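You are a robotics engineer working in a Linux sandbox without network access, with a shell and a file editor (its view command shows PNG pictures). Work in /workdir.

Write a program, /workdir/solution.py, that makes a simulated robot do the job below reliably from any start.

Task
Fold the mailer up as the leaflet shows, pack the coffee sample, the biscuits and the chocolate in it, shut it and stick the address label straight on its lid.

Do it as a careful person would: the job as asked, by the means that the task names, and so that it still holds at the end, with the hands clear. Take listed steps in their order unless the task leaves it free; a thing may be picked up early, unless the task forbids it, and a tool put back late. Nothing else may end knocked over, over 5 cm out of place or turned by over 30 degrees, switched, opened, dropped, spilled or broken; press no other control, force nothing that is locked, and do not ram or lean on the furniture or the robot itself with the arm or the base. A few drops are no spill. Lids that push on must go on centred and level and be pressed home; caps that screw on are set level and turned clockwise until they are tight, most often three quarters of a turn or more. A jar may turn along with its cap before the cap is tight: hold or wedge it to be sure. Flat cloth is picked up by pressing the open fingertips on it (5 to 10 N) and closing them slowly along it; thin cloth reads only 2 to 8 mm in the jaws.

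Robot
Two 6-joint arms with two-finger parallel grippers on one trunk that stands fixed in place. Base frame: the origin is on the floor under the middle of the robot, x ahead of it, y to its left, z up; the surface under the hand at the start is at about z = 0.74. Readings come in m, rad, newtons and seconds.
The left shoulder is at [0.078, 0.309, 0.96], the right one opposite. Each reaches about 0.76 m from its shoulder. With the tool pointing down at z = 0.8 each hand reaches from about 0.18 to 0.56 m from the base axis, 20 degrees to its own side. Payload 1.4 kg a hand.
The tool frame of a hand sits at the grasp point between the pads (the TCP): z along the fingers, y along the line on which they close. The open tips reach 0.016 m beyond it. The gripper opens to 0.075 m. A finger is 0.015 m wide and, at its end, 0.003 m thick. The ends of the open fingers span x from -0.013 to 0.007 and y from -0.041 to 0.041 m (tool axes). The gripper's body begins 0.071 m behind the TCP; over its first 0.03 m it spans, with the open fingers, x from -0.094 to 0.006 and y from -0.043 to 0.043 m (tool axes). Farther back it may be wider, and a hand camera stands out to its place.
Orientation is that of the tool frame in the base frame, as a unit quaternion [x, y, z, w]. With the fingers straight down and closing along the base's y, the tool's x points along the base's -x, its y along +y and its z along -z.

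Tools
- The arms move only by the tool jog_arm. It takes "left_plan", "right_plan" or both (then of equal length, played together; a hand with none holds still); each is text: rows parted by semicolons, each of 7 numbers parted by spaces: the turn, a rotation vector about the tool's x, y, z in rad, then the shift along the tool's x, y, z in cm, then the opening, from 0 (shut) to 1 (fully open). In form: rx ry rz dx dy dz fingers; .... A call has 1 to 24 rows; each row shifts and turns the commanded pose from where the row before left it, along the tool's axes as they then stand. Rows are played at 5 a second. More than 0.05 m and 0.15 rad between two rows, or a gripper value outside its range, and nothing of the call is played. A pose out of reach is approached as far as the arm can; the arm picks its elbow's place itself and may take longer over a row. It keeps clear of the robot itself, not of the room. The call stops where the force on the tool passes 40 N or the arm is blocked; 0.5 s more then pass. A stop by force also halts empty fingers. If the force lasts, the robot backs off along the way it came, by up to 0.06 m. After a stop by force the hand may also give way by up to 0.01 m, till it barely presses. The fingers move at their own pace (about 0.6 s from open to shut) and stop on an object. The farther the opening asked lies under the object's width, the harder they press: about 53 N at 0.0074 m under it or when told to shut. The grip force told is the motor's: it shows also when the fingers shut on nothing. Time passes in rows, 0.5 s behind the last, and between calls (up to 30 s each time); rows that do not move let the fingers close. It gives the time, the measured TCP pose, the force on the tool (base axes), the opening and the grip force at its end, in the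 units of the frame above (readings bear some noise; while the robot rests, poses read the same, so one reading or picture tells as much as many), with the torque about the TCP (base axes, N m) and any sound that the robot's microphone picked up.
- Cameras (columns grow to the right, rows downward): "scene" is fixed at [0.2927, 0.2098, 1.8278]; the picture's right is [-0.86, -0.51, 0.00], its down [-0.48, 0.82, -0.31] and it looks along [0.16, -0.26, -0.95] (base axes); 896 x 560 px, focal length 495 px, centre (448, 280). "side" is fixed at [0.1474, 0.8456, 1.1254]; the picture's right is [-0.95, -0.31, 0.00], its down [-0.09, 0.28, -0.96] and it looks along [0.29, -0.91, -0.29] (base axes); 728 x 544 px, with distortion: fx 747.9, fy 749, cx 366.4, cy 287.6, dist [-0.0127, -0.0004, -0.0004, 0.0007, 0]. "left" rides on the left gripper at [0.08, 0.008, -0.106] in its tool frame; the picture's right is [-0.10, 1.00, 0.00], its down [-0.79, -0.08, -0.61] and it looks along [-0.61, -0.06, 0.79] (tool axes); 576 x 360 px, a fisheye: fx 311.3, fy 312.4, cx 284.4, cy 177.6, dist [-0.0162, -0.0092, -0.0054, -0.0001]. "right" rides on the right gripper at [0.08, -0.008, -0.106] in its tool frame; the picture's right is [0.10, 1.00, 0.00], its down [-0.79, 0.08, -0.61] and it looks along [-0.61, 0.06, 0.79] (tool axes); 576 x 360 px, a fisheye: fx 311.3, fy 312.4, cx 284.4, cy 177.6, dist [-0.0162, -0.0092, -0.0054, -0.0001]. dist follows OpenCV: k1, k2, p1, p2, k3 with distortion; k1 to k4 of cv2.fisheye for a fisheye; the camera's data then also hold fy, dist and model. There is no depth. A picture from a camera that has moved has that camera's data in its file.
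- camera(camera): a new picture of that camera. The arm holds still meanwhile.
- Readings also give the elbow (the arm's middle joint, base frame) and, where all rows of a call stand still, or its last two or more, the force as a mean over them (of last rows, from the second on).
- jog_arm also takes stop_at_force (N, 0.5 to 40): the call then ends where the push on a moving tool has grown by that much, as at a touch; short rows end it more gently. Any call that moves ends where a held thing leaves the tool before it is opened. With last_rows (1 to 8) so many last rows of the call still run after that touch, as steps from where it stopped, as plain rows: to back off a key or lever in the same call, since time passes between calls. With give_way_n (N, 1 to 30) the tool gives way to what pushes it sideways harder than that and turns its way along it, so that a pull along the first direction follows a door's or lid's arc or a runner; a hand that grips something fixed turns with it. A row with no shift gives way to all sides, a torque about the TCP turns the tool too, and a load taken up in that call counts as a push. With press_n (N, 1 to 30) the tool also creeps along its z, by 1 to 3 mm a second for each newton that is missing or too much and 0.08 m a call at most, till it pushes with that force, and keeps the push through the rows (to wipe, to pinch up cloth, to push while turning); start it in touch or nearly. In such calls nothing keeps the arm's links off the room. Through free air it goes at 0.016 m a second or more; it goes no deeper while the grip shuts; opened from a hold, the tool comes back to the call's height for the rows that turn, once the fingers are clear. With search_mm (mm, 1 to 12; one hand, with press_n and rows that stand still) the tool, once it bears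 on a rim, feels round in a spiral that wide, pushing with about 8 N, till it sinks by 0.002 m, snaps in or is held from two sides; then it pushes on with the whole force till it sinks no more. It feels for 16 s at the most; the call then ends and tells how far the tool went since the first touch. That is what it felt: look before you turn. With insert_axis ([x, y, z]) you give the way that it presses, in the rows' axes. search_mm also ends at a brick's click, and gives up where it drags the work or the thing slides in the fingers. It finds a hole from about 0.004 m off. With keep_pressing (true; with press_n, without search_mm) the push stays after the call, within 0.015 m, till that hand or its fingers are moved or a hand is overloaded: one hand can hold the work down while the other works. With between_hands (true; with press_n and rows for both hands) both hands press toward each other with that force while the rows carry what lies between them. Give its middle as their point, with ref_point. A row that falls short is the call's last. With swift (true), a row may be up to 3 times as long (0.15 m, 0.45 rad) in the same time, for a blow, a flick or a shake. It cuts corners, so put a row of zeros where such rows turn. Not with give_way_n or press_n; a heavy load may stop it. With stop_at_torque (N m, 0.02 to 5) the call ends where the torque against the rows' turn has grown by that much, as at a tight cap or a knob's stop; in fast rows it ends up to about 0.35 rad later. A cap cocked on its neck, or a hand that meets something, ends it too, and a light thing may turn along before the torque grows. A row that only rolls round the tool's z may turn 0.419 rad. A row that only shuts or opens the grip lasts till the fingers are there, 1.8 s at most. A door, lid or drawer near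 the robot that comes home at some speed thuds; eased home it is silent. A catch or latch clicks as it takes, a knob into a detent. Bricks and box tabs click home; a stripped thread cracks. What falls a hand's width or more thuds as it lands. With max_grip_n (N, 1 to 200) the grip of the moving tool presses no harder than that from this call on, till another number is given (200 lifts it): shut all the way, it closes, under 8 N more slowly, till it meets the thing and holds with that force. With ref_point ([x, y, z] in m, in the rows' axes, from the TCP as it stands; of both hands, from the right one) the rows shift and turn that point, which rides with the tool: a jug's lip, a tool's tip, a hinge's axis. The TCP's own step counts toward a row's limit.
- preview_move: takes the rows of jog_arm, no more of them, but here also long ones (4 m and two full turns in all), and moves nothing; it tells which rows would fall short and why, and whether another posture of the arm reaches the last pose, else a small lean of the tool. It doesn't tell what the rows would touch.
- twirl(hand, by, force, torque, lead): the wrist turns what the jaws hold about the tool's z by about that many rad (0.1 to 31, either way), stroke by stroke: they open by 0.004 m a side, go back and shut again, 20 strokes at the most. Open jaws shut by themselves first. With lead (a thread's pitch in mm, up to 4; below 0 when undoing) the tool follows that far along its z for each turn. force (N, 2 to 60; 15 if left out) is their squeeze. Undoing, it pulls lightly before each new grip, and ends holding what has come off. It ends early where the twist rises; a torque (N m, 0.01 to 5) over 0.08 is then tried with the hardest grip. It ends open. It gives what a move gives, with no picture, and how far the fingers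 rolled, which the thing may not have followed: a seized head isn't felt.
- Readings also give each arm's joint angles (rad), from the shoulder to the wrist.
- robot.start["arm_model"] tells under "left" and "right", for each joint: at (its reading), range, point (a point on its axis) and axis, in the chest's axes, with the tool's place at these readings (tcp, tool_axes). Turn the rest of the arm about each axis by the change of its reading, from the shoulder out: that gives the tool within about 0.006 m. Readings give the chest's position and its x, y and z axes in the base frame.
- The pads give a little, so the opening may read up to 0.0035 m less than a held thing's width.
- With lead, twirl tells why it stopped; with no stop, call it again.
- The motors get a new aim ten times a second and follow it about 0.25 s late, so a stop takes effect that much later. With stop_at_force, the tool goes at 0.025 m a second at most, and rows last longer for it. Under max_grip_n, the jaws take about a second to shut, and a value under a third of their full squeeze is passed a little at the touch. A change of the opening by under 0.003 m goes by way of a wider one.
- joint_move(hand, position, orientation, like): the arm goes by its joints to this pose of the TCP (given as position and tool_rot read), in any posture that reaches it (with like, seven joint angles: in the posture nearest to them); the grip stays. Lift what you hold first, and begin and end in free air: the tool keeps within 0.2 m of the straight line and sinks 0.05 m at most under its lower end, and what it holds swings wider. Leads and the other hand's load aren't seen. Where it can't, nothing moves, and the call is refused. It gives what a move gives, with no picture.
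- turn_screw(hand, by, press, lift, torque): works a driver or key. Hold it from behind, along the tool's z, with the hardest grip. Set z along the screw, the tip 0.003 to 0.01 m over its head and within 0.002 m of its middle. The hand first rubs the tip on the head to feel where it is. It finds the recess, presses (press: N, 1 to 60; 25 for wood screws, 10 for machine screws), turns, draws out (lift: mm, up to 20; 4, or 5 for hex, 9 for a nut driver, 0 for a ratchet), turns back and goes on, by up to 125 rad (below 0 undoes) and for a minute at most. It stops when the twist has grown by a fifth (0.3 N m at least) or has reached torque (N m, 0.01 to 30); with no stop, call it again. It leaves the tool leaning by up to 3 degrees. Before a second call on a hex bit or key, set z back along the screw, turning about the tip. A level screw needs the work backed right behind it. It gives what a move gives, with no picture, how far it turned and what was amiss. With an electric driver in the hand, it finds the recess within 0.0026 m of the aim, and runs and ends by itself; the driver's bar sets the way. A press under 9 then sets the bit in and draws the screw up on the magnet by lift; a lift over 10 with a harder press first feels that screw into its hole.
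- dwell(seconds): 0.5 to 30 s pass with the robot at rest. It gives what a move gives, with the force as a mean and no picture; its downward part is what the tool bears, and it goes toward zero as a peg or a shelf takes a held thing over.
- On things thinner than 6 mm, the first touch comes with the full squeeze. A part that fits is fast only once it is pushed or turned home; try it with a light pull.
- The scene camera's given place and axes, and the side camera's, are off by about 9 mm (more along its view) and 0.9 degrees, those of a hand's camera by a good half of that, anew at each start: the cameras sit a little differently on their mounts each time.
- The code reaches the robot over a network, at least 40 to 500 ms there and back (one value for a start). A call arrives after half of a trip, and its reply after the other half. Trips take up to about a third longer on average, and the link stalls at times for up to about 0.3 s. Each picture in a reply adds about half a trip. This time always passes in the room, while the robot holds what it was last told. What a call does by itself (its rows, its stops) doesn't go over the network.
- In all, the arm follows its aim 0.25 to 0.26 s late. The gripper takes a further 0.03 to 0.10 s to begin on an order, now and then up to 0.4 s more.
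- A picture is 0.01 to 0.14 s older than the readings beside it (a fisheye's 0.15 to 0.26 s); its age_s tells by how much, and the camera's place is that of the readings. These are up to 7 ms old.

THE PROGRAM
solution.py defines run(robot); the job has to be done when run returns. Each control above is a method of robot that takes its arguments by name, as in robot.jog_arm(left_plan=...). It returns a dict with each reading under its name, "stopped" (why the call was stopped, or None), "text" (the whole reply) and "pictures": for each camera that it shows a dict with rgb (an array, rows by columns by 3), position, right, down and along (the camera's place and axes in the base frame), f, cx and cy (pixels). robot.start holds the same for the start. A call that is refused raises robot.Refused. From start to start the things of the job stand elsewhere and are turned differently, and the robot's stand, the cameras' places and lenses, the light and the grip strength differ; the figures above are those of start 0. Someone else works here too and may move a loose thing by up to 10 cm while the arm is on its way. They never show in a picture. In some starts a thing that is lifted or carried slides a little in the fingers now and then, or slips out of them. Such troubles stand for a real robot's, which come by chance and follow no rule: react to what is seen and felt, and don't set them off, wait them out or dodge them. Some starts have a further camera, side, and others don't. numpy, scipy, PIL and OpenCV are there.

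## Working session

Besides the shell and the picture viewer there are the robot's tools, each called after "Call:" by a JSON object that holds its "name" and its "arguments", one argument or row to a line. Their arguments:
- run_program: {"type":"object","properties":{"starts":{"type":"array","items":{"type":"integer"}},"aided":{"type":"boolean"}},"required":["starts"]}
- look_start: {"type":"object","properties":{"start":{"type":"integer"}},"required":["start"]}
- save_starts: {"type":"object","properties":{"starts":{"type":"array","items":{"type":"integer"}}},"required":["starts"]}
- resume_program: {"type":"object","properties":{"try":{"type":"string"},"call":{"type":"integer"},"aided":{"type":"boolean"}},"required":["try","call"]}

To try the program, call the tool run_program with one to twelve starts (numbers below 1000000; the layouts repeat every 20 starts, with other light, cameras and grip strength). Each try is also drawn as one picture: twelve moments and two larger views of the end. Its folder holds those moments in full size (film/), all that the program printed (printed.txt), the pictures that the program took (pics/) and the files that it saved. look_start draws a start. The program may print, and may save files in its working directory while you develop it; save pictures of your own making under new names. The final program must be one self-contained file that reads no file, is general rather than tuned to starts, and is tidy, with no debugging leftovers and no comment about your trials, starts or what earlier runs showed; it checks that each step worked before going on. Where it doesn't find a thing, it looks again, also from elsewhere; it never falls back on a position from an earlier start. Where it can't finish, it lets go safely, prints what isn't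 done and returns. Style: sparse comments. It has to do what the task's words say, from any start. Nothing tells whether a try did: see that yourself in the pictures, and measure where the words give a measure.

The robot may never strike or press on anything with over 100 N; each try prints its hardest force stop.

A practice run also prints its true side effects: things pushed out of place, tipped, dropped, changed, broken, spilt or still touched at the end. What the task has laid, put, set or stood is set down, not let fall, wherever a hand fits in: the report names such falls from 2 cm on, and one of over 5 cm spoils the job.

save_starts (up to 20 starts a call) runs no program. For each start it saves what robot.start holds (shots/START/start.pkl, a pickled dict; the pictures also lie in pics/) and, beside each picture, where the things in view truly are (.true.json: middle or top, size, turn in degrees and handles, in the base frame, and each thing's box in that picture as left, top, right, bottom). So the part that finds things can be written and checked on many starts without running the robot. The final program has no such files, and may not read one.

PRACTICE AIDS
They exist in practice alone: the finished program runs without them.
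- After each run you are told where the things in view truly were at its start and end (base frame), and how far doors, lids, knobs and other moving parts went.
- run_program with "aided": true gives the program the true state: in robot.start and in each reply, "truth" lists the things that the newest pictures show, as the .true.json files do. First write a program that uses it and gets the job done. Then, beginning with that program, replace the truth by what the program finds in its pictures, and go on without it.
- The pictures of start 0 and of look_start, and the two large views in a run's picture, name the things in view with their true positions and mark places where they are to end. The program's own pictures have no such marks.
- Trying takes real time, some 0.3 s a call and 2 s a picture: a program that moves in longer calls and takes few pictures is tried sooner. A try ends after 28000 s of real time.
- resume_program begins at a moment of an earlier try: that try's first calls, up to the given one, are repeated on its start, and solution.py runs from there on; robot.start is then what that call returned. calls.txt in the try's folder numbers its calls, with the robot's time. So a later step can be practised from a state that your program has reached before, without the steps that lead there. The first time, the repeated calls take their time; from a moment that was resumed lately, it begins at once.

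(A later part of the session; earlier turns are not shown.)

```bash
cd /workdir; wc -l src/*.py; cat src/MODULES; cat src/core.py src/model.py
```

```text
    34 src/bot0.py
   118 src/calib.py
   171 src/core.py
    95 src/devh.py
   286 src/fold.py
   249 src/job.py
   122 src/label.py
   137 src/lid.py
   100 src/model.py
   120 src/pack.py
   246 src/rig.py
   212 src/see.py
   192 src/space.py
   103 src/track.py
    22 src/x0.py
    19 src/x1.py
     2 src/x2.py
    27 src/x3.py
    16 src/x4.py
  2271 total
src/core.py src/model.py src/see.py src/track.py src/rig.py src/space.py src/calib.py src/job.py src/fold.py src/pack.py src/lid.py src/label.py
import copy
import itertools
import re
from dataclasses import dataclass, replace

import numpy as np
import cv2
from scipy.spatial.distance import cdist
from scipy.spatial.transform import Rotation as Rot

HANDS = ("left", "right")
UP = np.array([0.0, 0.0, 1.0])
DOWN = np.diag([-1.0, 1.0, -1.0])


def vec(*a):
    return np.array(a, float)


def unit(v):
    return np.asarray(v, float) / np.linalg.norm(v)


def dot(a, b):
    return (a * b).sum(-1)


def rot(axis, deg):
    return Rot.from_rotvec(unit(axis) * np.radians(deg)).as_matrix()


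def rz(deg):
    return rot(UP, deg)


def pose(p, R=np.eye(3)):
    T = np.zeros((*np.broadcast_shapes(np.shape(p)[:-1], R.shape[:-2]), 4, 4))
    T[..., :3, :3], T[..., :3, 3], T[..., 3, 3] = R, p, 1
    return T


def inv(T):
    return pose(-T[:3, :3].T @ T[:3, 3], T[:3, :3].T)


def apply(T, p):
    return np.asarray(p, float) @ T[:3, :3].T + T[:3, 3]


def rotvec(R):
    return Rot.from_matrix(R).as_rotvec()


def twist(x):
    return pose(x[:3], Rot.from_rotvec(x[3:6]).as_matrix())


def blend(A, B, s):
    w = rotvec(A[:3, :3].T @ B[:3, :3])
    return pose(A[:3, 3] + s * (B[:3, 3] - A[:3, 3]), A[:3, :3] @ Rot.from_rotvec(s * w).as_matrix())


def gap(A, B):
    return np.linalg.norm(A[:3, 3] - B[:3, 3]), np.linalg.norm(rotvec(A[:3, :3].T @ B[:3, :3]))


def distance(A, B):
    """How far apart two frames put things near them."""
    return np.dot(gap(A, B), (1, 0.12))


def wrap(deg, period=360.0):
    return (deg + period / 2) % period - period / 2


class Chain:
    """Kinematics of one arm; the dummy third joint is left out."""

    def __init__(self, model, chest):
        keep = [0, 1, 3, 4, 5, 6]
        self.q0 = np.array(model["at"])[keep]
        self.lo, self.hi = np.array(model["range"])[keep].T
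        self.point = np.array(model["point"])[keep] + chest
        self.axis = np.array([unit(model["axis"][k]) for k in keep])
        self.T0 = pose(np.array(model["tcp"]) + chest, Rot.from_matrix(np.array(model["tool_axes"]).T).as_matrix())

    def frames(self, q):
        Rs = Rot.from_rotvec(self.axis * (q - self.q0)[:, None]).as_matrix()
        T, points, axes = np.eye(4), [], []
        for R, p, a in zip(Rs, self.point, self.axis):
            points.append(T[:3, :3] @ p + T[:3, 3])
            axes.append(T[:3, :3] @ a)
            T = T @ pose(p - R @ p, R)
        return T @ self.T0, np.array(points), np.array(axes)

    def fk(self, q):
        q = np.asarray(q)
        T = self.T0
        for k in range(5, -1, -1):
            R = Rot.from_rotvec(np.outer(q[..., k] - self.q0[k], self.axis[k])).as_matrix()
            T = pose(self.point[k] - R @ self.point[k], R) @ T
        return T.reshape(*q.shape[:-1], 4, 4)

    def solve(self, goal):
        """For tool poses: joint angles (elbow up), their margin to the limits, and points along the arm."""
        R = goal[..., :3, :3]
        x, z = R[..., 0], R[..., 2]
        root = vec(*self.point[0, :2], self.point[1, 2])
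        w = goal[..., :3, 3] - R @ vec(0.044, 0, 0.1665) - root
        yaw = np.arctan2(w[..., 1], w[..., 0])
        out = np.stack([np.cos(yaw), np.sin(yaw), 0 * yaw], -1)
        across = np.cross(UP, out)
        pitch = np.arctan2(-z[..., 2], dot(z, out))
        link = out * np.cos(pitch)[..., None] - UP * np.sin(pitch)[..., None]
        fore_end = w - 0.074 * link
        r, h = dot(fore_end, out) - 0.02, fore_end[..., 2]
        upper, fore, span = 0.264, 0.2522, np.hypot(r, h)
        bend = np.arccos(np.clip((span ** 2 - upper ** 2 - fore ** 2) / (2 * upper * fore), -1, 1))
        q2 = np.arctan2(r, h) - np.arctan2(fore * np.sin(bend), upper + fore * np.cos(bend))
        q3 = bend + 0.24
        front = np.cross(across, link)
        roll = np.arctan2(dot(np.cross(front, x), z), dot(front, x))
        side = self.axis[0, 2]
        swing = np.pi / 2 - side * np.arcsin(np.clip(dot(z, across), -1, 1))
        q = np.stack([side * yaw, q2, q3, pitch + np.pi / 2 - q2 - q3, swing, side * roll], -1)
        margin = np.minimum(np.minimum(q - self.lo, self.hi - q).min(-1), (upper + fore - 0.008 - span) * 10)
        elbow = out * (0.02 + upper * np.sin(q2))[..., None] + UP * (upper * np.cos(q2))[..., None]
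        limb = [elbow + s * (fore_end - elbow) for s in np.linspace(0, 1, 6)]
        limb += [w, w - 0.06 * front, fore_end - 0.045 * front + 0.02 * link, 0.7 * elbow, 0.4 * elbow]
        return q, margin, root + np.stack(limb, -2)

    def ik(self, goal):
        return self.solve(goal)[:2]


class Camera:
    def __init__(self, pic):
        self.rgb = pic.get("rgb")
        R = np.array([pic["right"], pic["down"], pic["along"]], float).T
        self.T = pose(pic["position"], Rot.from_matrix(R).as_matrix())
        self.f = vec(pic["f"], pic.get("fy", pic["f"]))
        self.c = vec(pic["cx"], pic["cy"])
        self.model = pic.get("model")
        self.dist = np.array(pic.get("dist", np.zeros(5)), float)

    def pixels(self, local):
        x = local[..., :2]
        if self.model == "fisheye":
            r = np.linalg.norm(x, axis=-1) + 1e-12
            t = np.arctan2(r, local[..., 2])
            k, t2 = self.dist, np.minimum(t * t, 2.0)
            x = x * (t * (1 + t2 * (k[0] + t2 * (k[1] + t2 * (k[2] + t2 * k[3])))) / r)[..., None]
        else:
            x = x / np.maximum(local[..., 2:], 1e-6)
            r2 = np.minimum((x * x).sum(-1, keepdims=True), 2.0)
            x = x * (1 + r2 * (self.dist[0] + r2 * self.dist[1]))
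        return x * self.f + self.c

    def project(self, points, T=None):
        return self.pixels(apply(inv(self.T if T is None else T), points))

    def rays(self, px):
        x = (np.asarray(px, float) - self.c) / self.f
        r = np.linalg.norm(x, axis=-1, keepdims=True) + 1e-12
        t, k = r.copy(), self.dist
        for _ in range(8):
            t2 = t * t
            t = r / (1 + t2 * (k[0] + t2 * (k[1] + (t2 * (k[2] + t2 * k[3]) if self.model == "fisheye" else 0))))
        if self.model != "fisheye":
            t = np.arctan(t)
        return np.concatenate([x / r * np.sin(t), np.cos(t)], -1)


# The mailer's frame: origin in the middle of its floor panel, x toward the lid, y to the left.
TABLE = 0.74
HALF = 0.0015
SIDES = {"left": 1, "right": -1}
LABEL, FEEDER, BOARD = (0.085, 0.06, 0.0), (0.118, 0.12, 0.075), (0.29, 0.16, 0.008)
LEAFLET = (0.297, 0.42, 0.004)
LEANING = pose(0 * UP, rot((0, -1, 0), 62)) @ pose((LEAFLET[0] / 2, 0, 0))
PACKS = {"coffee sample": (0.1, 0.056, 0.017), "biscuits": (0.09, 0.052, 0.016), "chocolate": (0.085, 0.045, 0.016)}
ROLLED = (89.6, 80.5, 99.0)


def side_parts(side):
    return [f"{side} {part}" for part in ("outer", "top", "inner")]


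def opposite(side):
    return HANDS[side == "left"]


def mirrored(half):
    return half + [(u, -v) for u, v in half[::-1]]


def build_panels():
    """name: (parent, point on the crease, direction away from the crease, outline), in mm on the flat blank."""
    P = {"floor": (None, (59, 0), (-1, 0), mirrored([(-59, 93.2), (59, 93.2)]))}
    P["front"] = ("floor", (-59, 0), (-1, 0), mirrored([(-129, 90), (-59, 90)]))
    P["back"] = ("floor", (59, 0), (1, 0), mirrored([(59, 90), (130.2, 90)]))
    P["lid"] = ("back", (130.2, 0), (1, 0), mirrored([(130.2, 81.5), (243.5, 81.5)]))
    P["tuck"] = ("lid", (243.5, 0), (1, 0), mirrored([(243.5, 77), (288, 77), (297, 74.5), (303.5, 68), (306, 59)]))
    for side, s in SIDES.items():
        def add(name, parent, v, outline):
            P[f"{side} {name}"] = (parent, (0, s * v), (0, s), [(a, s * b) for a, b in outline])
        ear = [(62.5, 90), (127, 90), (127, 119), (111, 144), (62.5, 144)]
        add("front ear", "front", 90, [(-a, b) for a, b in ear])
        add("back ear", "back", 90, ear)
        add("outer", "floor", 93.2, [(-59, 93.2), (59, 93.2), (59, 164.3), (-59, 164.3)])
        add("top", f"{side} outer", 164.3, [(-55.5, 164.3), (55.5, 164.3), (55.5, 171.3), (-55.5, 171.3)])
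        add("inner", f"{side} top", 171.3, [(-55.5, 171.3), (55.5, 171.3), (52, 239), (-52, 239)])
        add("wing", "lid", 81.5, [(132, 81.5), (238, 81.5), (215, 143), (183, 143), (166, 132), (151, 118), (139, 101)])
    panels = {}
    for name, (parent, at, away, outline) in P.items():
        pts = np.array(outline, float) / 1000
        if cv2.contourArea(pts.astype(np.float32), True) < 0:
            pts = pts[::-1]
        panels[name] = (parent, vec(*at, 0) / 1000, np.cross(vec(*away, 0), UP), pts)
    return panels


PANELS = build_panels()
NAMES = list(PANELS)


def fold(angles):
    """Pose of each panel in the mailer's frame for the given crease angles in degrees."""
    out = {}
    for name, (parent, at, axis, _) in PANELS.items():
        T = out[parent] if parent else np.eye(4)
        if angles.get(name):
            R = cv2.Rodrigues(axis * np.radians(angles[name]))[0]
            T = T @ pose(at - R @ at, R)
        out[name] = T
    return np.array(list(out.values()))


def outline_samples(spacing=0.004):
    index, points, normals = [], [], []
    for k, (_, _, _, pts) in enumerate(PANELS.values()):
        for a, b in zip(pts, np.roll(pts, -1, 0)):
            n = max(1, int(np.linalg.norm(b - a) / spacing))
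            for s in (np.arange(n) + 0.5) / n:
                p = a + s * (b - a)
                notch = p[0] < -0.12 and abs(p[1]) < 0.014
                tab = abs(p[1]) > 0.235 and 0.016 < abs(p[0]) < 0.046
                if not (notch or tab):
                    index.append(k), points.append((*p, 0)), normals.append(unit((b[1] - a[1], a[0] - b[0], 0)))
    return np.array(index), np.array(points), np.array(normals)


RIM_PANEL, RIM, RIM_OUT = outline_samples()


def cast(placed, origin, rays):
    """Distance to, and index of, the first panel that each ray meets (-1 for none)."""
    depth, first = np.full(len(rays), np.inf), np.full(len(rays), -1)
    for k, (T, (_, _, _, pts)) in enumerate(zip(placed, PANELS.values())):
        o, d = apply(inv(T), origin), rays @ T[:3, :3]
        edge = np.roll(pts, -1, 0) - pts
        out = np.c_[edge[:, 1], -edge[:, 0]]
        for z in (-HALF, 0, HALF):
            t = (z - o[2]) / np.where(np.abs(d[:, 2]) < 1e-9, 1e-9, d[:, 2])
            hit = (t > 0) & (t < depth) & ((o[:2] + t[:, None] * d[:, :2]) @ out.T <= (pts * out).sum(1)).all(1)
            depth[hit], first[hit] = t[hit], k
    return depth, first


def rim_points(placed, panel=RIM_PANEL, local=RIM):
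    return np.einsum("nij,nj->ni", placed[panel, :3, :3], local) + placed[panel, :3, 3]
```

```bash
cd /workdir; cat src/rig.py src/space.py
```

```text
class Failed(Exception):
    pass


TIP = vec(0, 0, 0.016)
OPEN = 0.075
FRICTION = np.radians([0.3, 0.72, 0.58, 0.46, 0.4, 0.47])
STIFFNESS = vec(75, 75, 75, 12, 12, 10)
FLEX = np.radians([0, 0.06, 0.04, 0.45, 0.5, 0])
# Calibration of an arm: joint offsets, shift and tilt of its base, shift and turn of its camera, wrist flex.
CAL_SIGMA = np.r_[[0.012, 0.02, 0.02, 0.04, 0.04, 0.06], [0.01] * 3, [0.008] * 3, [0.004] * 3, [0.007] * 3, [0.003] * 2]


def tool(web, lean=0.0, toward=None):
    """Fingers down with their webs at one heading, then leant to point toward another (degrees)."""
    toward = web if toward is None else toward
    return rot(rz(toward)[:, 1], -lean) @ rz(web) @ DOWN


def at_tip(p, R, tip=TIP):
    return pose(np.asarray(p, float) - R @ tip, R)


@dataclass
class Step:
    """A true pose of the tool, the force to exert there, the opening, and the speed of the way to it."""
    pose: np.ndarray
    push: tuple = (0, 0, 0)
    width: float = None
    speed: float = None


class Arm:
    def __init__(self, name, start):
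        self.name, self.side = name, SIDES[name]
        self.chain = Chain(start["arm_model"][name], np.array(start["chest position"]))
        self.cal, self.load = np.zeros(len(CAL_SIGMA)), np.zeros((0, 4))
        self.holding = self.leaving = None
        self.take(start)
        self.grip = min(1.0, self.width / OPEN)
        self.rebase()

    def take(self, reply):
        self.read = pose(reply[self.name + "_position"], Rot.from_quat(reply[self.name + "_tool_rot"]).as_matrix())
        self.q = self.chain.ik(self.read)[0]
        self.width = reply[self.name + "_grip_width"]
        self.force = np.array(reply[self.name + "_force"])

    def rebase(self, sent=None):
        self.sent, self.aim, self.lead, self.push = self.read if sent is None else sent, self.read, np.zeros(6), np.zeros(3)

    def error(self, q, cal=None):
        """The motion that takes the tool from where it is read to where it is."""
        cal = self.cal if cal is None else cal
        T, pts, axes = self.chain.frames(q)
        masses = np.array([(pts[1] + pts[2]) / 2, (pts[2] + pts[3]) / 2, pts[3], apply(T, (-0.04, 0, -0.11))])
        lever = masses[None] - pts[:, None]
        torque = 9.81 * (lever[..., 0] * axes[:, None, 1] - lever[..., 1] * axes[:, None, 0])
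        load = (torque * vec(1.4, 1.0, 0.5, 1.0) * (np.arange(6)[:, None] <= vec(1, 2, 3, 5))).sum(1)
        flex = FLEX + np.r_[0, 0, 0, cal[18:20], 0]
        base = pose(pts[0]) @ twist(cal[6:12]) @ pose(-pts[0])
        return base @ self.chain.fk(q + cal[:6] + flex * load) @ inv(T)

    def true(self, read):
        return self.error(self.chain.ik(read)[0]) @ read

    def as_read(self, goal):
        read = goal
        for _ in range(4):
            read = inv(self.error(self.chain.ik(read)[0])) @ goal
        return read

    @property
    def pose(self):
        return self.true(self.read)

    @property
    def goal(self):
        return self.true(self.aim)

    @property
    def tip(self):
        return apply(self.pose, TIP)

    def room(self, goal):
        return self.chain.ik(self.as_read(goal))[1]

    def bent(self, aim, push, lead=0):
        """The motion from a pose as read to the command that pushes there, with the joints led on by their friction."""
        q = self.chain.ik(aim)[0]
        T, points, axes = self.chain.frames(q)
        return self.chain.fk(q + lead + np.cross(axes, apply(T, TIP) - points) @ push / STIFFNESS) @ inv(T)

    def row(self, aim, lead, grip):
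        self.aim, self.lead, self.grip = aim, lead, grip
        return self.bent(aim, self.push, lead) @ aim, grip


def plans(arms, rows):
    """The arguments of a call for rows that hold a commanded pose and an opening for each arm."""
    out = {}
    for arm, column in zip(arms, zip(*rows)):
        poses = [arm.sent] + [T for T, _ in column]
        steps = [inv(A) @ B for A, B in zip(poses, poses[1:])]
        numbers = [[*rotvec(T[:3, :3]), *T[:3, 3] * 100, grip] for T, (_, grip) in zip(steps, column)]
        out[arm.name + "_plan"] = ";".join(" ".join("%.5f" % x for x in row) for row in numbers)
    return out


class Rig:
    """Both arms and the cameras. Without a robot it only pretends to move, for rehearsals."""

    def __init__(self, robot):
        self.robot = robot
        self.arms = {name: Arm(name, robot.start) for name in HANDS}
        self.left, self.right = self.arms["left"], self.arms["right"]
        self.scene_cal = np.zeros(6)
        self.heard = ""

    def other(self, arm):
        return self.left if arm is self.right else self.right

    def call(self, tool, **arguments):
        reply = getattr(self.robot, tool)(**arguments)
        self.heard += reply["text"]
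        return reply

    def play(self, commands, **options):
        """Plays lists of commanded poses and openings."""
        if self.robot is None:
            for arm in commands:
                arm.read, arm.width = arm.aim, arm.grip * OPEN
            return
        todo, spare = list(zip(*commands.values())), 8
        while todo:
            rows, sent = [], [a.sent for a in commands]
            while todo and len(rows) < 24:
                parts = int((np.array([gap(S, T) for S, (T, _) in zip(sent, todo[0])]) / (0.048, 0.145)).max()) + 1
                rows.append([(blend(S, T, 1 / parts), grip) for S, (T, grip) in zip(sent, todo[0])])
                sent = [T for T, _ in rows[-1]]
                todo = todo[parts == 1:]
            # A row that falls short would shift all later ones unnoticed, so it is left out.
            if max(distance(arm.sent, T) for row in rows for arm, (T, _) in zip(commands, row)) > 0.008:
                short = re.findall(r"fall short: row (\d+)", self.call("preview_move", **plans(commands, rows))["text"])
                if short:
                    k = min(map(int, short))
                    rows, todo, spare = rows[:k - 1], rows[k:] + todo, spare - 1
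            stopped = None
            if rows:
                reply = self.call("jog_arm", **plans(commands, rows), **options)
                stopped = reply["stopped"]
                for arm, (T, _) in zip(commands, rows[-1]):
                    arm.sent = T
                for arm in self.arms.values():
                    arm.take(reply)
            if stopped and "left the tool" in stopped and spare > 0:
                others = {a: (a.sent, a.grip) for a in self.arms.values() if a not in commands}
                for arm in self.arms.values():
                    arm.sent = arm.read
                near = np.argmin([sum(gap(a.read, T)[0] for a, (T, _) in zip(commands, row)) for row in rows])
                todo = [(*row, *others.values()) for row in rows[near:] + todo]
                commands, spare = [*commands, *others], spare - 2
            elif stopped or spare < 0:
                for arm in self.arms.values() if stopped else commands:
                    arm.rebase(None if stopped else arm.sent)
                raise Failed(f"a move ended early: {stopped or 'the arm has no room'}")

    def move(self, paths, speed=0.16, spin=24.0, settle=False):
        """Takes the arms together through their lists of steps or true poses."""
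        paths = {a: [s if isinstance(s, Step) else Step(s) for s in (p if isinstance(p, list) else [p])] for a, p in paths.items()}
        marks = {a: [(a.aim, a.push, a.grip)] for a in paths}
        for k in range(max(map(len, paths.values()))):
            legs, n = {}, 1
            for a, path in paths.items():
                step, (aim, push, grip) = path[min(k, len(path) - 1)], marks[a][-1]
                goal = a.as_read(step.pose)
                legs[a] = aim, goal, push, np.array(step.push, float), grip if step.width is None else step.width / OPEN
                shift, turn = gap(aim, goal)
                n = max(n, 5 * shift / (step.speed or speed), 5 * np.degrees(turn) / spin, np.abs(step.push - push).max() / 4)
            n = int(np.ceil(n - 0.1))
            for a, (aim, goal, push, force, grip) in legs.items():
                marks[a] += [(blend(aim, goal, s), push + s * (force - push), grip) for s in np.arange(1, n + 1) / n]
        joints = {a: a.chain.ik(np.array([m[0] for m in marks[a]])) for a in paths}
        for a, (_, room) in joints.items():
            if room[1:].min() < min(0.01, room[0] - 0.005):
                raise Failed(f"the {a.name} arm cannot reach {np.round(marks[a][-1][0][:3, 3], 3)}")
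        rows = {a: [] for a in paths}
        for a, (q, _) in joints.items():
            for (aim, a.push, grip), change in zip(marks[a][1:], np.diff(q, axis=0)):
                rows[a].append(a.row(aim, np.clip(a.lead + 6 * change, -FRICTION, FRICTION), grip))
        self.play(rows)
        if settle:
            self.settle(*paths)

    def settle(self, *arms, within=0.0008):
        """Takes up what friction has left between the aim and the reading."""
        for _ in range(4):
            rows = {}
            for a in arms:
                shift, turn = gap(a.aim, a.read)
                if shift > within or turn > 0.008:
                    miss = a.chain.ik(a.aim)[0] - a.q
                    pulling = miss * (a.lead + miss) > 0.5 * FRICTION * np.abs(miss)
                    lead = np.where(pulling, a.lead + miss, 0.8 * FRICTION * np.sign(miss))
                    lead = np.clip(np.where(np.abs(miss) > 0.0012, lead, a.lead), -3 * FRICTION, 3 * FRICTION)
                    rows[a] = [a.row(a.aim, lead, a.grip)]
            if not rows:
                return
            self.play(rows)

    def set_width(self, arm, width, **options):
        self.play({arm: [arm.row(arm.aim, arm.lead, width / OPEN)]}, **options)

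    def wait(self, seconds):
        if self.robot:
            self.call("dwell", seconds=seconds)

    def grip(self, arm, least, most):
        """Shuts the fingers and makes sure that they hold something of that width."""
        self.set_width(arm, 0)
        note("  gripped", arm.name, arm.width * 1e3) if self.robot else None
        if self.robot and not least <= arm.width <= most:
            raise Failed(f"the {arm.name} hand missed its grip")

    def look(self, arm=None):
        """A picture from a hand or the scene camera, placed where the camera truly is."""
        name = arm.name if arm else "scene"
        view = View(self.call("camera", camera=name)["pictures"][name])
        view.told, view.hand = view.T, arm and arm.name
        if arm:
            view.q, view.tool, view.width = arm.q, arm.read, arm.width
        view.T, balls = self.placed(view), []
        for each in self.arms.values():
            _, _, centres, radii = arm_balls(each, each.read, each.width)
            balls.append(np.c_[apply(each.error(each.q), centres), radii])
        view.prepare(np.concatenate(balls))
        return view

    def placed(self, view, cal=None):
        if view.hand is None:
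            return view.told @ twist(self.scene_cal if cal is None else cal)
        arm = self.arms[view.hand]
        cal = arm.cal if cal is None else cal
        return arm.error(view.q, cal) @ view.told @ twist(cal[12:18])


LIMB_RADII = vec(50, 42, 40, 38, 36, 43, 41, 42, 33, 42, 42) / 1000
REACH = vec(0.45, 0.45, 0.35, 0.27, 0.2, 0.1)
FINGER = np.array([(5, 14, 1.8), (-3, 14, 1.8), (4.5, 6, 2.7), (-9, 6, 2.5), (3.5, -3, 3.6), (-16, -2, 3), (-6, -4, 3.4),
                   (2.5, -12, 4.6), (-23, -10, 3.6), (-10, -15, 4.6), (1.5, -22, 5.8), (-31, -18, 4.2), (-15, -27, 6),
                   (0, -34, 7.2), (-39, -27, 5), (-25, -40, 7.5), (-1.5, -47, 8.7), (-48, -35, 5.5), (-58, -43, 6),
                   (-3, -61, 10), (-23, -60, 10), (-44, -57, 10), (-70, -52, 7), (-85, -60, 9)]) / 1000
BODY = np.array([(x, y, -84, 13) for x in (-14, -44, -74) for y in (-31, 0, 31)]
                + [(-44, 0, -110, 30), (-44, 0, -138, 30), (-80, 0, -105, 14), (0, 0, -123, 7), (16, 0, -123, 7),
                   (32, 0, -123, 7), (48, 0, -123, 7), (64, 0, -123, 7), (87, 0, -116, 19)]) / 1000


def hand_balls(width, side):
    """The hand as balls (x, y, z, radius) in its tool frame; those nearest the fingertips come first."""
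    fingers = [(x, s * (width / 2 + r), z, r) for x, z, r in FINGER for s in (1, -1)]
    body = BODY.copy()
    body[-1, 1] = side * 0.008
    return np.r_[fingers, body]


def arm_balls(arm, tools, width):
    """Joint angles, their margin, and the balls of hand and arm, for tool poses as they are read."""
    q, margin, limb = arm.chain.solve(tools)
    hand = np.r_[hand_balls(width, arm.side), arm.load]
    centres = np.einsum("...ij,kj->...ki", tools[..., :3, :3], hand[:, :3]) + tools[..., None, :3, 3]
    return q, margin, np.concatenate([centres, limb], -2), np.r_[hand[:, 3], LIMB_RADII]


def commanded(centres, bent):
    """The balls of an arm as the robot's own guard sees them while the hand pushes."""
    hand = centres[..., :-len(LIMB_RADII), :]
    return np.concatenate([apply(bent, hand), centres[..., -len(LIMB_RADII):, :]], -2)


def block(name, frame, outline, half, margin):
    """A convex prism about the plane z = 0 of a frame: its side planes, its middle plane, half its height."""
    edge = np.roll(outline, -1, 0) - outline
    out = np.c_[edge[:, 1], -edge[:, 0]] / np.linalg.norm(edge, axis=1, keepdims=True)
    sides = np.c_[out, 0 * out[:, 0], -dot(out, outline)][np.argsort(-dot(edge, edge))]
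    planes = np.r_[np.resize(sides, (8, 4)), [(0, 0, 1, 0)]] @ inv(frame)
    return name, planes, half, margin


def cuboid(name, frame, size, margin):
    return block(name, frame, rectangle(*size[:2]), size[2] / 2, margin)


def card_blocks(frame, angles, margin=0.005):
    return [block(name, frame @ T, PANELS[name][3], HALF, margin) for name, T in zip(NAMES, fold(angles))]


TABLE_BLOCK = cuboid("table", pose((0.5, 0, TABLE - 0.1)), (2, 3, 0.2), 0.008)
BEAM_BLOCK = cuboid("beam", pose((0, 0, 0.66)), (0.32, 3, 0.4), 0.012)


def block_gaps(blocks, points):
    planes, half = np.array([b[1] for b in blocks], np.float32), np.array([b[2] for b in blocks], np.float32)
    flat = points.reshape(-1, 3).astype(np.float32)
    d = (planes[..., :3].reshape(-1, 3) @ flat.T).reshape(len(blocks), 9, -1) + planes[..., 3:]
    side, up = d[:, :8].max(1), np.abs(d[:, 8]) - half[:, None]
    gaps = np.hypot(np.maximum(side, 0), np.maximum(up, 0)) + np.minimum(np.maximum(side, up), 0)
    return gaps.reshape(len(blocks), *points.shape[:-1])


class Clearance:
    """Tells by how much poses of one arm lack room, with the other arm at the given steps."""

    def __init__(self, arm, other, steps):
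        self.arm = arm
        read, true, radii = [np.full((1, 3), 9.0)], [np.full((1, 3), 9.0)], [[0]]
        for step in steps:
            T = other.as_read(step.pose)
            _, _, centres, r = arm_balls(other, T, other.width if step.width is None else step.width)
            read.append(commanded(centres, other.bent(T, step.push))), true.append(apply(step.pose @ inv(T), centres)), radii.append(r)
        self.others, self.other_radii = (np.concatenate(read), np.concatenate(true)), np.concatenate(radii)

    def lack(self, reads, error, width, blocks, tip=None, bent=np.eye(4)):
        """Shortfall in m for each kind of obstacle; things may come close near the touching point, tip."""
        q, room, centres, radii = arm_balls(self.arm, reads, width)
        true = np.einsum("...ij,...kj->...ki", error[..., :3, :3], centres) + error[..., None, :3, 3]
        centres = commanded(centres, bent)
        need = np.array([b[3] for b in blocks])[:, None] + 0 * radii
        if tip is not None:
            hand = hand_balls(width, self.arm.side)
            close = np.r_[0.1 * np.linalg.norm(hand[:, :3] - tip, axis=1) - 0.004, [-0.005] * len(self.arm.load)]
            need[:, :len(close)] = np.minimum(need[:, :len(close)], close)
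        rows = [*(need[:, None] + radii - block_gaps(blocks, true)).max(-1)]
        rows.append((BEAM_BLOCK[3] + radii - np.minimum(*block_gaps([BEAM_BLOCK], np.array([centres, true]))[0])).max(-1))
        near = 0 * rows[0] - 1
        for mine, theirs in zip((centres, true), self.others):
            d = cdist(mine.reshape(-1, 3), theirs) - self.other_radii
            near = np.maximum(near, (0.01 + radii - d.min(1).reshape(len(reads), -1)).max(-1))
        return np.array(rows + [near, (0.07 - room) / 5]), q


@dataclass
class Touch:
    """Where a point of the hand is to be, with the hand's preferred turn and how far that may give (degrees)."""
    at: np.ndarray
    turn: np.ndarray
    blocks: list
    tip: np.ndarray
    width: float
    give: tuple
    push: tuple = (0, 0, 0)
    speed: float = None
    angles: dict = None


def fit_path(clearance, touches, supple=15.0):
    """Steps through the touches with the turns of the hand that have room and change least; and what room lacks."""
    arm = clearance.arm
    spans = np.max([t.give for t in touches], 0)
    grid = np.stack(np.meshgrid(*[np.linspace(-1, 1, 9 if s > 20 else 5) if s else [0] for s in spans]), -1).reshape(-1, 3)
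    total, trail, last = 0, [], None
    for t in touches:
        tilt = grid * t.give
        R = Rot.from_euler("z", tilt[:, 2:], True).as_matrix() @ t.turn @ Rot.from_euler("xy", tilt[:, :2], True).as_matrix()
        poses = pose(t.at - R @ t.tip, R)
        nominal = at_tip(t.at, t.turn, t.tip)
        error = arm.error(arm.chain.ik(nominal)[0])
        lack, q = clearance.lack(inv(error) @ poses, error, t.width, t.blocks, t.tip, arm.bent(inv(error) @ nominal, t.push))
        cost = (grid ** 2).sum(1) + (np.maximum(lack, 0) / 0.001).sum(0) + ((np.maximum(lack, 0) / 0.002) ** 2).sum(0)
        cost += ((np.clip(lack + 0.012, 0, 0.012) / 0.012) ** 2).sum(0)
        back = None
        if last is not None:
            change = total[:, None] + cdist(last[0], tilt, "sqeuclidean") / supple ** 2 + 100 * (cdist(last[1], q, "chebyshev") > 1.6)
            back, total = change.argmin(0), change.min(0)
        total, last = total + cost, (tilt, q)
        trail.append((t, poses, lack, back, tilt))
    k, steps, worst = total.argmin(), [], (0, "")
    for t, poses, lack, back, tilt in trail[::-1]:
        steps.insert(0, Step(poses[k], t.push, t.width, t.speed))
        names = [b[0] for b in t.blocks] + ["beam", "other arm", "reach"]
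        worst = max(worst, (lack[:, k].max(), names[lack[:, k].argmax()]))
        trace(t, tilt[k], lack[:, k], names)
        k = None if back is None else back[k]
    return steps, worst


def find_way(clearance, goal, width, blocks):
    """True poses along a free way of the arm to a goal, or None."""
    arm, rng = clearance.arm, np.random.default_rng(0)
    ends = np.array([arm.aim, arm.as_read(goal)])
    qs = arm.chain.ik(ends)[0]
    errors = np.array([arm.error(q) for q in qs])

    def lacking(q):
        reads = arm.chain.fk(q)
        far = cdist(q, qs)
        share = far[:, 0] / (far.sum(1) + 1e-9)
        error = errors[0] + share[:, None, None] * (errors[1] - errors[0])
        return np.max([clearance.lack(reads, error, w, blocks)[0] for w in {width, arm.grip * OPEN}], 0), far

    allowed = np.maximum(lacking(qs)[0], 0) + 0.001

    def free(q):
        lack, far = lacking(q)
        return (lack <= (allowed[:, None] * np.clip(2 - far / 0.15, 0, 1)).max(-1)).all(0)

    def advance(a, b):
        """The farthest point that is reached on the line from a to b."""
        line = np.linspace(a, b, 2 + int(np.abs((b - a) * REACH).sum() / 0.012))
        for k in range(0, len(line), 16):
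            ok = free(line[k:k + 16])
            if not ok.all():
                return line[max(0, k + ok.argmin() - 2)]
        return b

    trees, route = ([[qs[0]]], [[qs[1]]]), list(qs) if np.allclose(advance(*qs), qs[1]) else None
    for k in range(0 if route else 500):
        size, T = rng.random() * min(0.5 + k / 40, 1.3), blend(*ends, rng.choice([k % 2, k % 2, 0.25, 0.5, 0.75]))
        T = pose(T[:3, 3] + size * rng.normal((-0.02, arm.side * 0.03, 0.1), 0.07), Rot.from_rotvec(size * rng.normal(0, 0.2, 3)).as_matrix() @ T[:3, :3])
        q, halves = np.clip(arm.chain.ik(T)[0], arm.chain.lo + 0.1, arm.chain.hi - 0.1), [None, None]
        for side in (k % 2, 1 - k % 2):
            branch = min(trees[side], key=lambda b: np.linalg.norm((b[-1] - q) * REACH) + 0.01 * len(b))
            q = advance(branch[-1], q)
            halves[side] = branch + [q]
            if not np.allclose(q, branch[-1]):
                trees[side].append(halves[side])
        if np.allclose(halves[0][-1], halves[1][-1]):
            nodes, route = halves[0] + halves[1][-2::-1], [qs[0]]
            while len(nodes) > 1:
                far = next(j for j in range(len(nodes) - 1, 0, -1) if j == 1 or np.allclose(advance(nodes[0], nodes[j]), nodes[j]))
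                nodes = nodes[far:]
                route.append(nodes[0])
            break
    if route is None:
        return None
    legs = [np.linspace(a, b, 2 + int(max(np.abs(b - a).max() / 0.14, np.linalg.norm((b - a) * REACH) / 0.04)))[1:] for a, b in zip(route, route[1:])]
    return [arm.true(T) for T in arm.chain.fk(np.concatenate(legs))[:-1]] + [goal]
```

```bash
cd /workdir; cat src/job.py
```

```text
def pad(turn, width, side):
    """The end of the inner pad of that finger which stands toward the given direction."""
    return vec(0.001, np.sign(turn[:, 1] @ side) * width / 2, 0.016)


class Bench:
    """What is known of the table, and the ways of bringing a hand to work on it."""

    def __init__(self, rig, frame):
        self.rig, self.frame, self.angles = rig, frame, dict.fromkeys(NAMES, 0.0)
        self.things, self.packs, self.stowed, self.label = {}, {}, [], None
        self.views, self.lack = [], 0.0

    def observe(self, *parts, hands=HANDS):
        """Looks where the mailer is and how the given parts stand. Returns how far it has moved."""
        if self.rig.robot is None:
            return 0.0
        for _ in range(2):
            self.views = [self.rig.look()] + [self.rig.look(self.rig.arms[hand]) for hand in hands]
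            frame, angles, agree, seen = self.track(parts)
            if agree > max(60, 0.5 * seen):
                moved, self.frame, self.angles = distance(frame, self.frame), frame, angles
                return moved
            hands = HANDS
        raise Failed("the mailer is not seen clearly")

    def track(self, parts):
        return track(self.views, self.frame, self.angles, parts)

    def survey(self, views):
        """Notes the packs, the label and what else stands on the table."""
        for view in views:
            if "board" not in self.things or not view.hand:
                board = find_solid(view, view.evidence("board"), BOARD, TABLE + BOARD[2] / 2, (0.5, 0), (0.25, 0.55), range(0, 180, 4))
                if board is not None:
                    self.things["board"] = cuboid("board", board, BOARD, 0.006)
            for name in PACKS:
                if name not in self.stowed and (name not in self.packs or not view.hand):
                    self.see_pack(view, name)
            if self.label is None or not view.hand:
                self.see_label(view)
            if not view.hand:
                leaflet = find_leaflet(view)
                if leaflet is not None:
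                    self.things["leaflet"] = cuboid("leaflet", leaflet @ LEANING, LEAFLET, 0.015)
                for k, outline in enumerate(find_clutter(view)):
                    self.things[k] = block("clutter", pose((0, 0, TABLE + 0.03)), outline, 0.03, 0.005)

    def see_pack(self, view, name, **where):
        frame = find_pack(view, name, TABLE + BOARD[2], **where)
        if frame is not None:
            on_board = "board" in self.things and block_gaps([self.things["board"]], frame[:3, 3] * (1, 1, 0) + TABLE * UP)[0] < 0.005
            bottom = self.bed_height(name) if self.inside(frame) else TABLE + on_board * BOARD[2]
            if abs(bottom - TABLE - BOARD[2]) > 0.002:
                frame = find_pack(view, name, bottom, frame[:2, 3], (0.05, 0.05))
        if frame is not None:
            self.packs[name] = frame
        return frame is not None

    def see_label(self, view, **where):
        frame = find_label(view, **where)
        if frame is not None:
            self.label = frame
            self.things["feeder"] = cuboid("feeder", frame @ pose((0.041, 0, -FEEDER[2] / 2)), FEEDER, 0.012)
        return frame is not None

    def inside(self, frame):
        return self.angles["left inner"] > 80 and (np.abs(apply(inv(self.frame), frame[:3, 3])[:2]) < (0.059, 0.085)).all()

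    def bed_height(self, name):
        return TABLE + 2 * HALF + sum(PACKS[other][2] for other in self.stowed if other != name)

    def blocks(self, angles={}, without=(), margin=0.005, frame=None):
        card = card_blocks(self.frame if frame is None else frame, {**self.angles, **angles}, margin)
        packs = [cuboid(name, T, PACKS[name], margin) for name, T in self.packs.items()]
        return [TABLE_BLOCK, *(b for b in [*self.things.values(), *card, *packs] if b[0] not in without)]

    def touch(self, at, turn, tip=TIP, width=0.0, give=(0, 0, 0), push=(0, 0, 0), speed=None, angles={}, without=(), frame=None):
        """A touch given in the mailer's frame."""
        T = self.frame if frame is None else frame
        return Touch(apply(T, at), T[:3, :3] @ turn, self.blocks(angles, without, frame=frame), vec(*tip), width, give, T[:3, :3] @ push, speed, angles)

    def touch_at(self, frame, at, turn, **options):
        """A touch given in another frame than the mailer's."""
        T = inv(self.frame) @ frame
        return self.touch(apply(T, at), T[:3, :3] @ turn, **options)

    def on(self, name, point, angles={}):
        """Where a point of the flat blank (mm) lies once the creases are bent."""
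        return apply(fold({**self.angles, **angles})[NAMES.index(name)], vec(*point) / 1000)

    def clearance(self, arm, steps=None):
        other = self.rig.other(arm)
        return Clearance(arm, other, ([Step(other.goal)] if other.holding else []) if steps is None else steps)

    def plan(self, arm, choices, others=None, supple=15.0, limit=0.007):
        """The steps of the first choice of touches that has room, else of the one that lacks least."""
        best, clearance = None, self.clearance(arm, others)
        for k, touches in enumerate(choices):
            steps, (lack, what) = fit_path(clearance, touches, supple)
            if best is None or lack < best[0]:
                best, self.planned = (lack, what, steps, k), touches
            if lack < 0.002:
                break
        note("  plan", sys._getframe(1).f_code.co_name, sys._getframe(2).f_code.co_name, arm.name, "lack %.1f" % (best[0] * 1e3), best[1], "choice", best[3]) if VERBOSE or self.rig.robot and best[0] > 0.002 else None
        if best[0] > limit:
            raise Failed(f"the {arm.name} hand has no room ({best[1]})")
        self.lack = max(self.lack, best[0])
        return best[2]

    def choose(self, task, options):
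        """The first option with which a rehearsal of the task finds room, else the one with which it lacks least."""
        best, failure = None, Failed("there is no room on the table")
        for k, option in enumerate(options):
            twin = copy.deepcopy(self, {id(self.rig.robot): None, id(self.views): []})
            twin.lack = 0.0
            try:
                task(twin, *option)
            except Failed as e:
                failure = e
                note("   option", k, show(option), e) if VERBOSE else None
                continue
            if best is None or twin.lack + 0.0002 * k < best[0]:
                best = twin.lack + 0.0002 * k, option, k
            if best[0] < 0.002 + 0.0004 * k:
                break
        if best is None:
            raise failure
        note(" chose", task.__name__, best[2], show(best[1]), "lack %.1f" % (best[0] * 1e3)) if self.rig.robot or VERBOSE else None
        return best[1]

    def perform(self, task, options):
        return task(self, *self.choose(task, options))

    def until(self, done, act, what, parts=(), tries=3):
        """Repeats an act until a look at the given parts shows its result; starts afresh after a mishap."""
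        why = "it did not take"
        for _ in range(tries):
            if done():
                return
            try:
                act()
                self.observe(*parts)
            except Failed as e:
                if self.rig.robot is None:
                    raise
                why = e
                note("MISHAP", what, e)
                self.clear()
                self.observe(*parts)
        if not done():
            raise Failed(f"{what} ({why})")

    def go(self, arm, step, settle=True, ahead=()):
        """Takes a hand to a step by a free way, and the other hand out of the way of that and the steps ahead."""
        step, other = step if isinstance(step, Step) else Step(step), self.rig.other(arm)
        self.let_go(arm)
        width = arm.grip * OPEN if step.width is None else step.width
        if not other.holding and gap(other.goal, parked(other))[0] > 0.02 and ahead is not None:
            reads = other.aim[None]
            if self.clearance(other, [step, *ahead]).lack(reads, other.error(other.q)[None], other.width, [TABLE_BLOCK])[0][-2] > -0.01:
                self.park(other)
        way = [step.pose]
        if self.rig.robot:
            way = find_way(self.clearance(arm, [Step(other.goal)]), step.pose, width, self.blocks(margin=0.012))
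            if way is None:
                raise Failed(f"the {arm.name} hand has no free way")
            self.rig.move({arm: [Step(T, width=width) for T in way]}, speed=0.22, spin=32, settle=settle)
        else:
            self.rig.play({arm: [arm.row(arm.as_read(step.pose), arm.lead, width / OPEN)]})

    def park(self, arm):
        if gap(arm.goal, parked(arm))[0] > 0.02:
            self.go(arm, parked(arm), settle=False, ahead=None)

    def approach(self, arm, choices, look=None, **options):
        """Plans and goes to the first step; anew, if the work is then seen to lie elsewhere. Returns the other steps."""
        look, moved = look or (lambda: self.observe(hands=[arm.name])), 1.0
        for _ in range(5):
            steps = self.plan(arm, choices(), **options)
            self.go(arm, steps[0], ahead=steps[1:])
            if moved < 0.008 or self.rig.other(arm).holding:
                return steps[1:]
            moved = look()
            if moved < 0.001:
                return steps[1:]
        raise Failed("the work does not lie still")

    def work(self, arm, choices, spots, force=20):
        """Like approach, with the other hand pressing the mailer down at one of the spots (u, v, opening)."""
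        other, moved = self.rig.other(arm), 1.0
        for _ in range(5):
            steps = self.plan(arm, choices(), [])
            swept = list({b[1].tobytes(): b for t in self.planned for b in self.blocks(t.angles) + self.blocks()}.values())
            if other.holding and any(np.linalg.norm(apply(inv(self.frame), other.tip)[:2] - s[:2]) < 0.012 for s in spots):
                T = other.holding.pose
                stay = Touch(apply(T, TIP), T[:3, :3], swept, TIP, other.holding.width, (0, 0, 0))
                if fit_path(self.clearance(other, steps), [stay])[1][0] < 0.004:
                    self.go(arm, steps[0])
                    return steps[1:]

            def touches(u, v, width, web):
                path = [self.touch((u, v, z), tool(web, 10), TIP, width, (0, 40, 80)) for z in (0.03, 0.005)]
                return [path[0], replace(path[1], blocks=swept)]

            outward = self.outward(other)
            above, down = self.plan(other, [touches(*spot, outward + turn) for spot in spots for turn in (0, 10)], steps, 0.1)
            self.let_go(other)
            self.go(arm, steps[0])
            self.go(other, above, ahead=None)
            if moved < 0.008 or (moved := self.observe()) < 0.001:
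                self.press(other, down, TABLE + 2 * HALF, force)
                return steps[1:]
        raise Failed("the mailer does not lie still")

    def outward(self, arm):
        """The heading, in the mailer's frame, in which an arm reaches for it."""
        return heading(self.frame[:3, :3].T @ (self.frame[:3, 3] - arm.chain.point[0]))

    def press(self, arm, step, height, force):
        ends = apply(step.pose, [(x, 0, 0.016) for x in (-0.0055, 0.0065)])
        T = pose((height - ends[:, 2].min()) * UP) @ step.pose
        self.rig.move({arm: [Step(pose(0.004 * UP) @ T, speed=0.05), Step(T, -3 * UP, speed=0.007), Step(T, -force * UP)]})
        arm.holding = step

    def pinch(self, arm, steps, least=0.001, most=0.005):
        """Goes on to a grip on the card; the hand will later leave the way it came."""
        arm.holding = Step(arm.goal, width=steps[0].width)
        self.rig.move({arm: steps[0]}, speed=0.08)
        self.rig.settle(arm, within=0.0015)
        arm.leaving = inv(arm.goal) @ arm.holding.pose
        self.rig.grip(arm, least, most)

    def let_go(self, *arms):
        for arm in (arm for arm in arms if arm.holding):
            self.rig.move({arm: arm.goal})
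            if arm.leaving is not None:
                self.rig.set_width(arm, min(arm.holding.width, 0.035), max_grip_n=200)
            away = pose(0.025 * UP) @ arm.goal if arm.leaving is None else arm.goal @ arm.leaving
            arm.holding = arm.leaving = None
            self.rig.move({arm: away}, speed=0.09)

    def clear(self):
        """Lets go, and takes both hands out of the way."""
        for arm in sorted(self.rig.arms.values(), key=lambda a: a.holding is not None):
            self.let_go(arm)
            self.park(arm)
```

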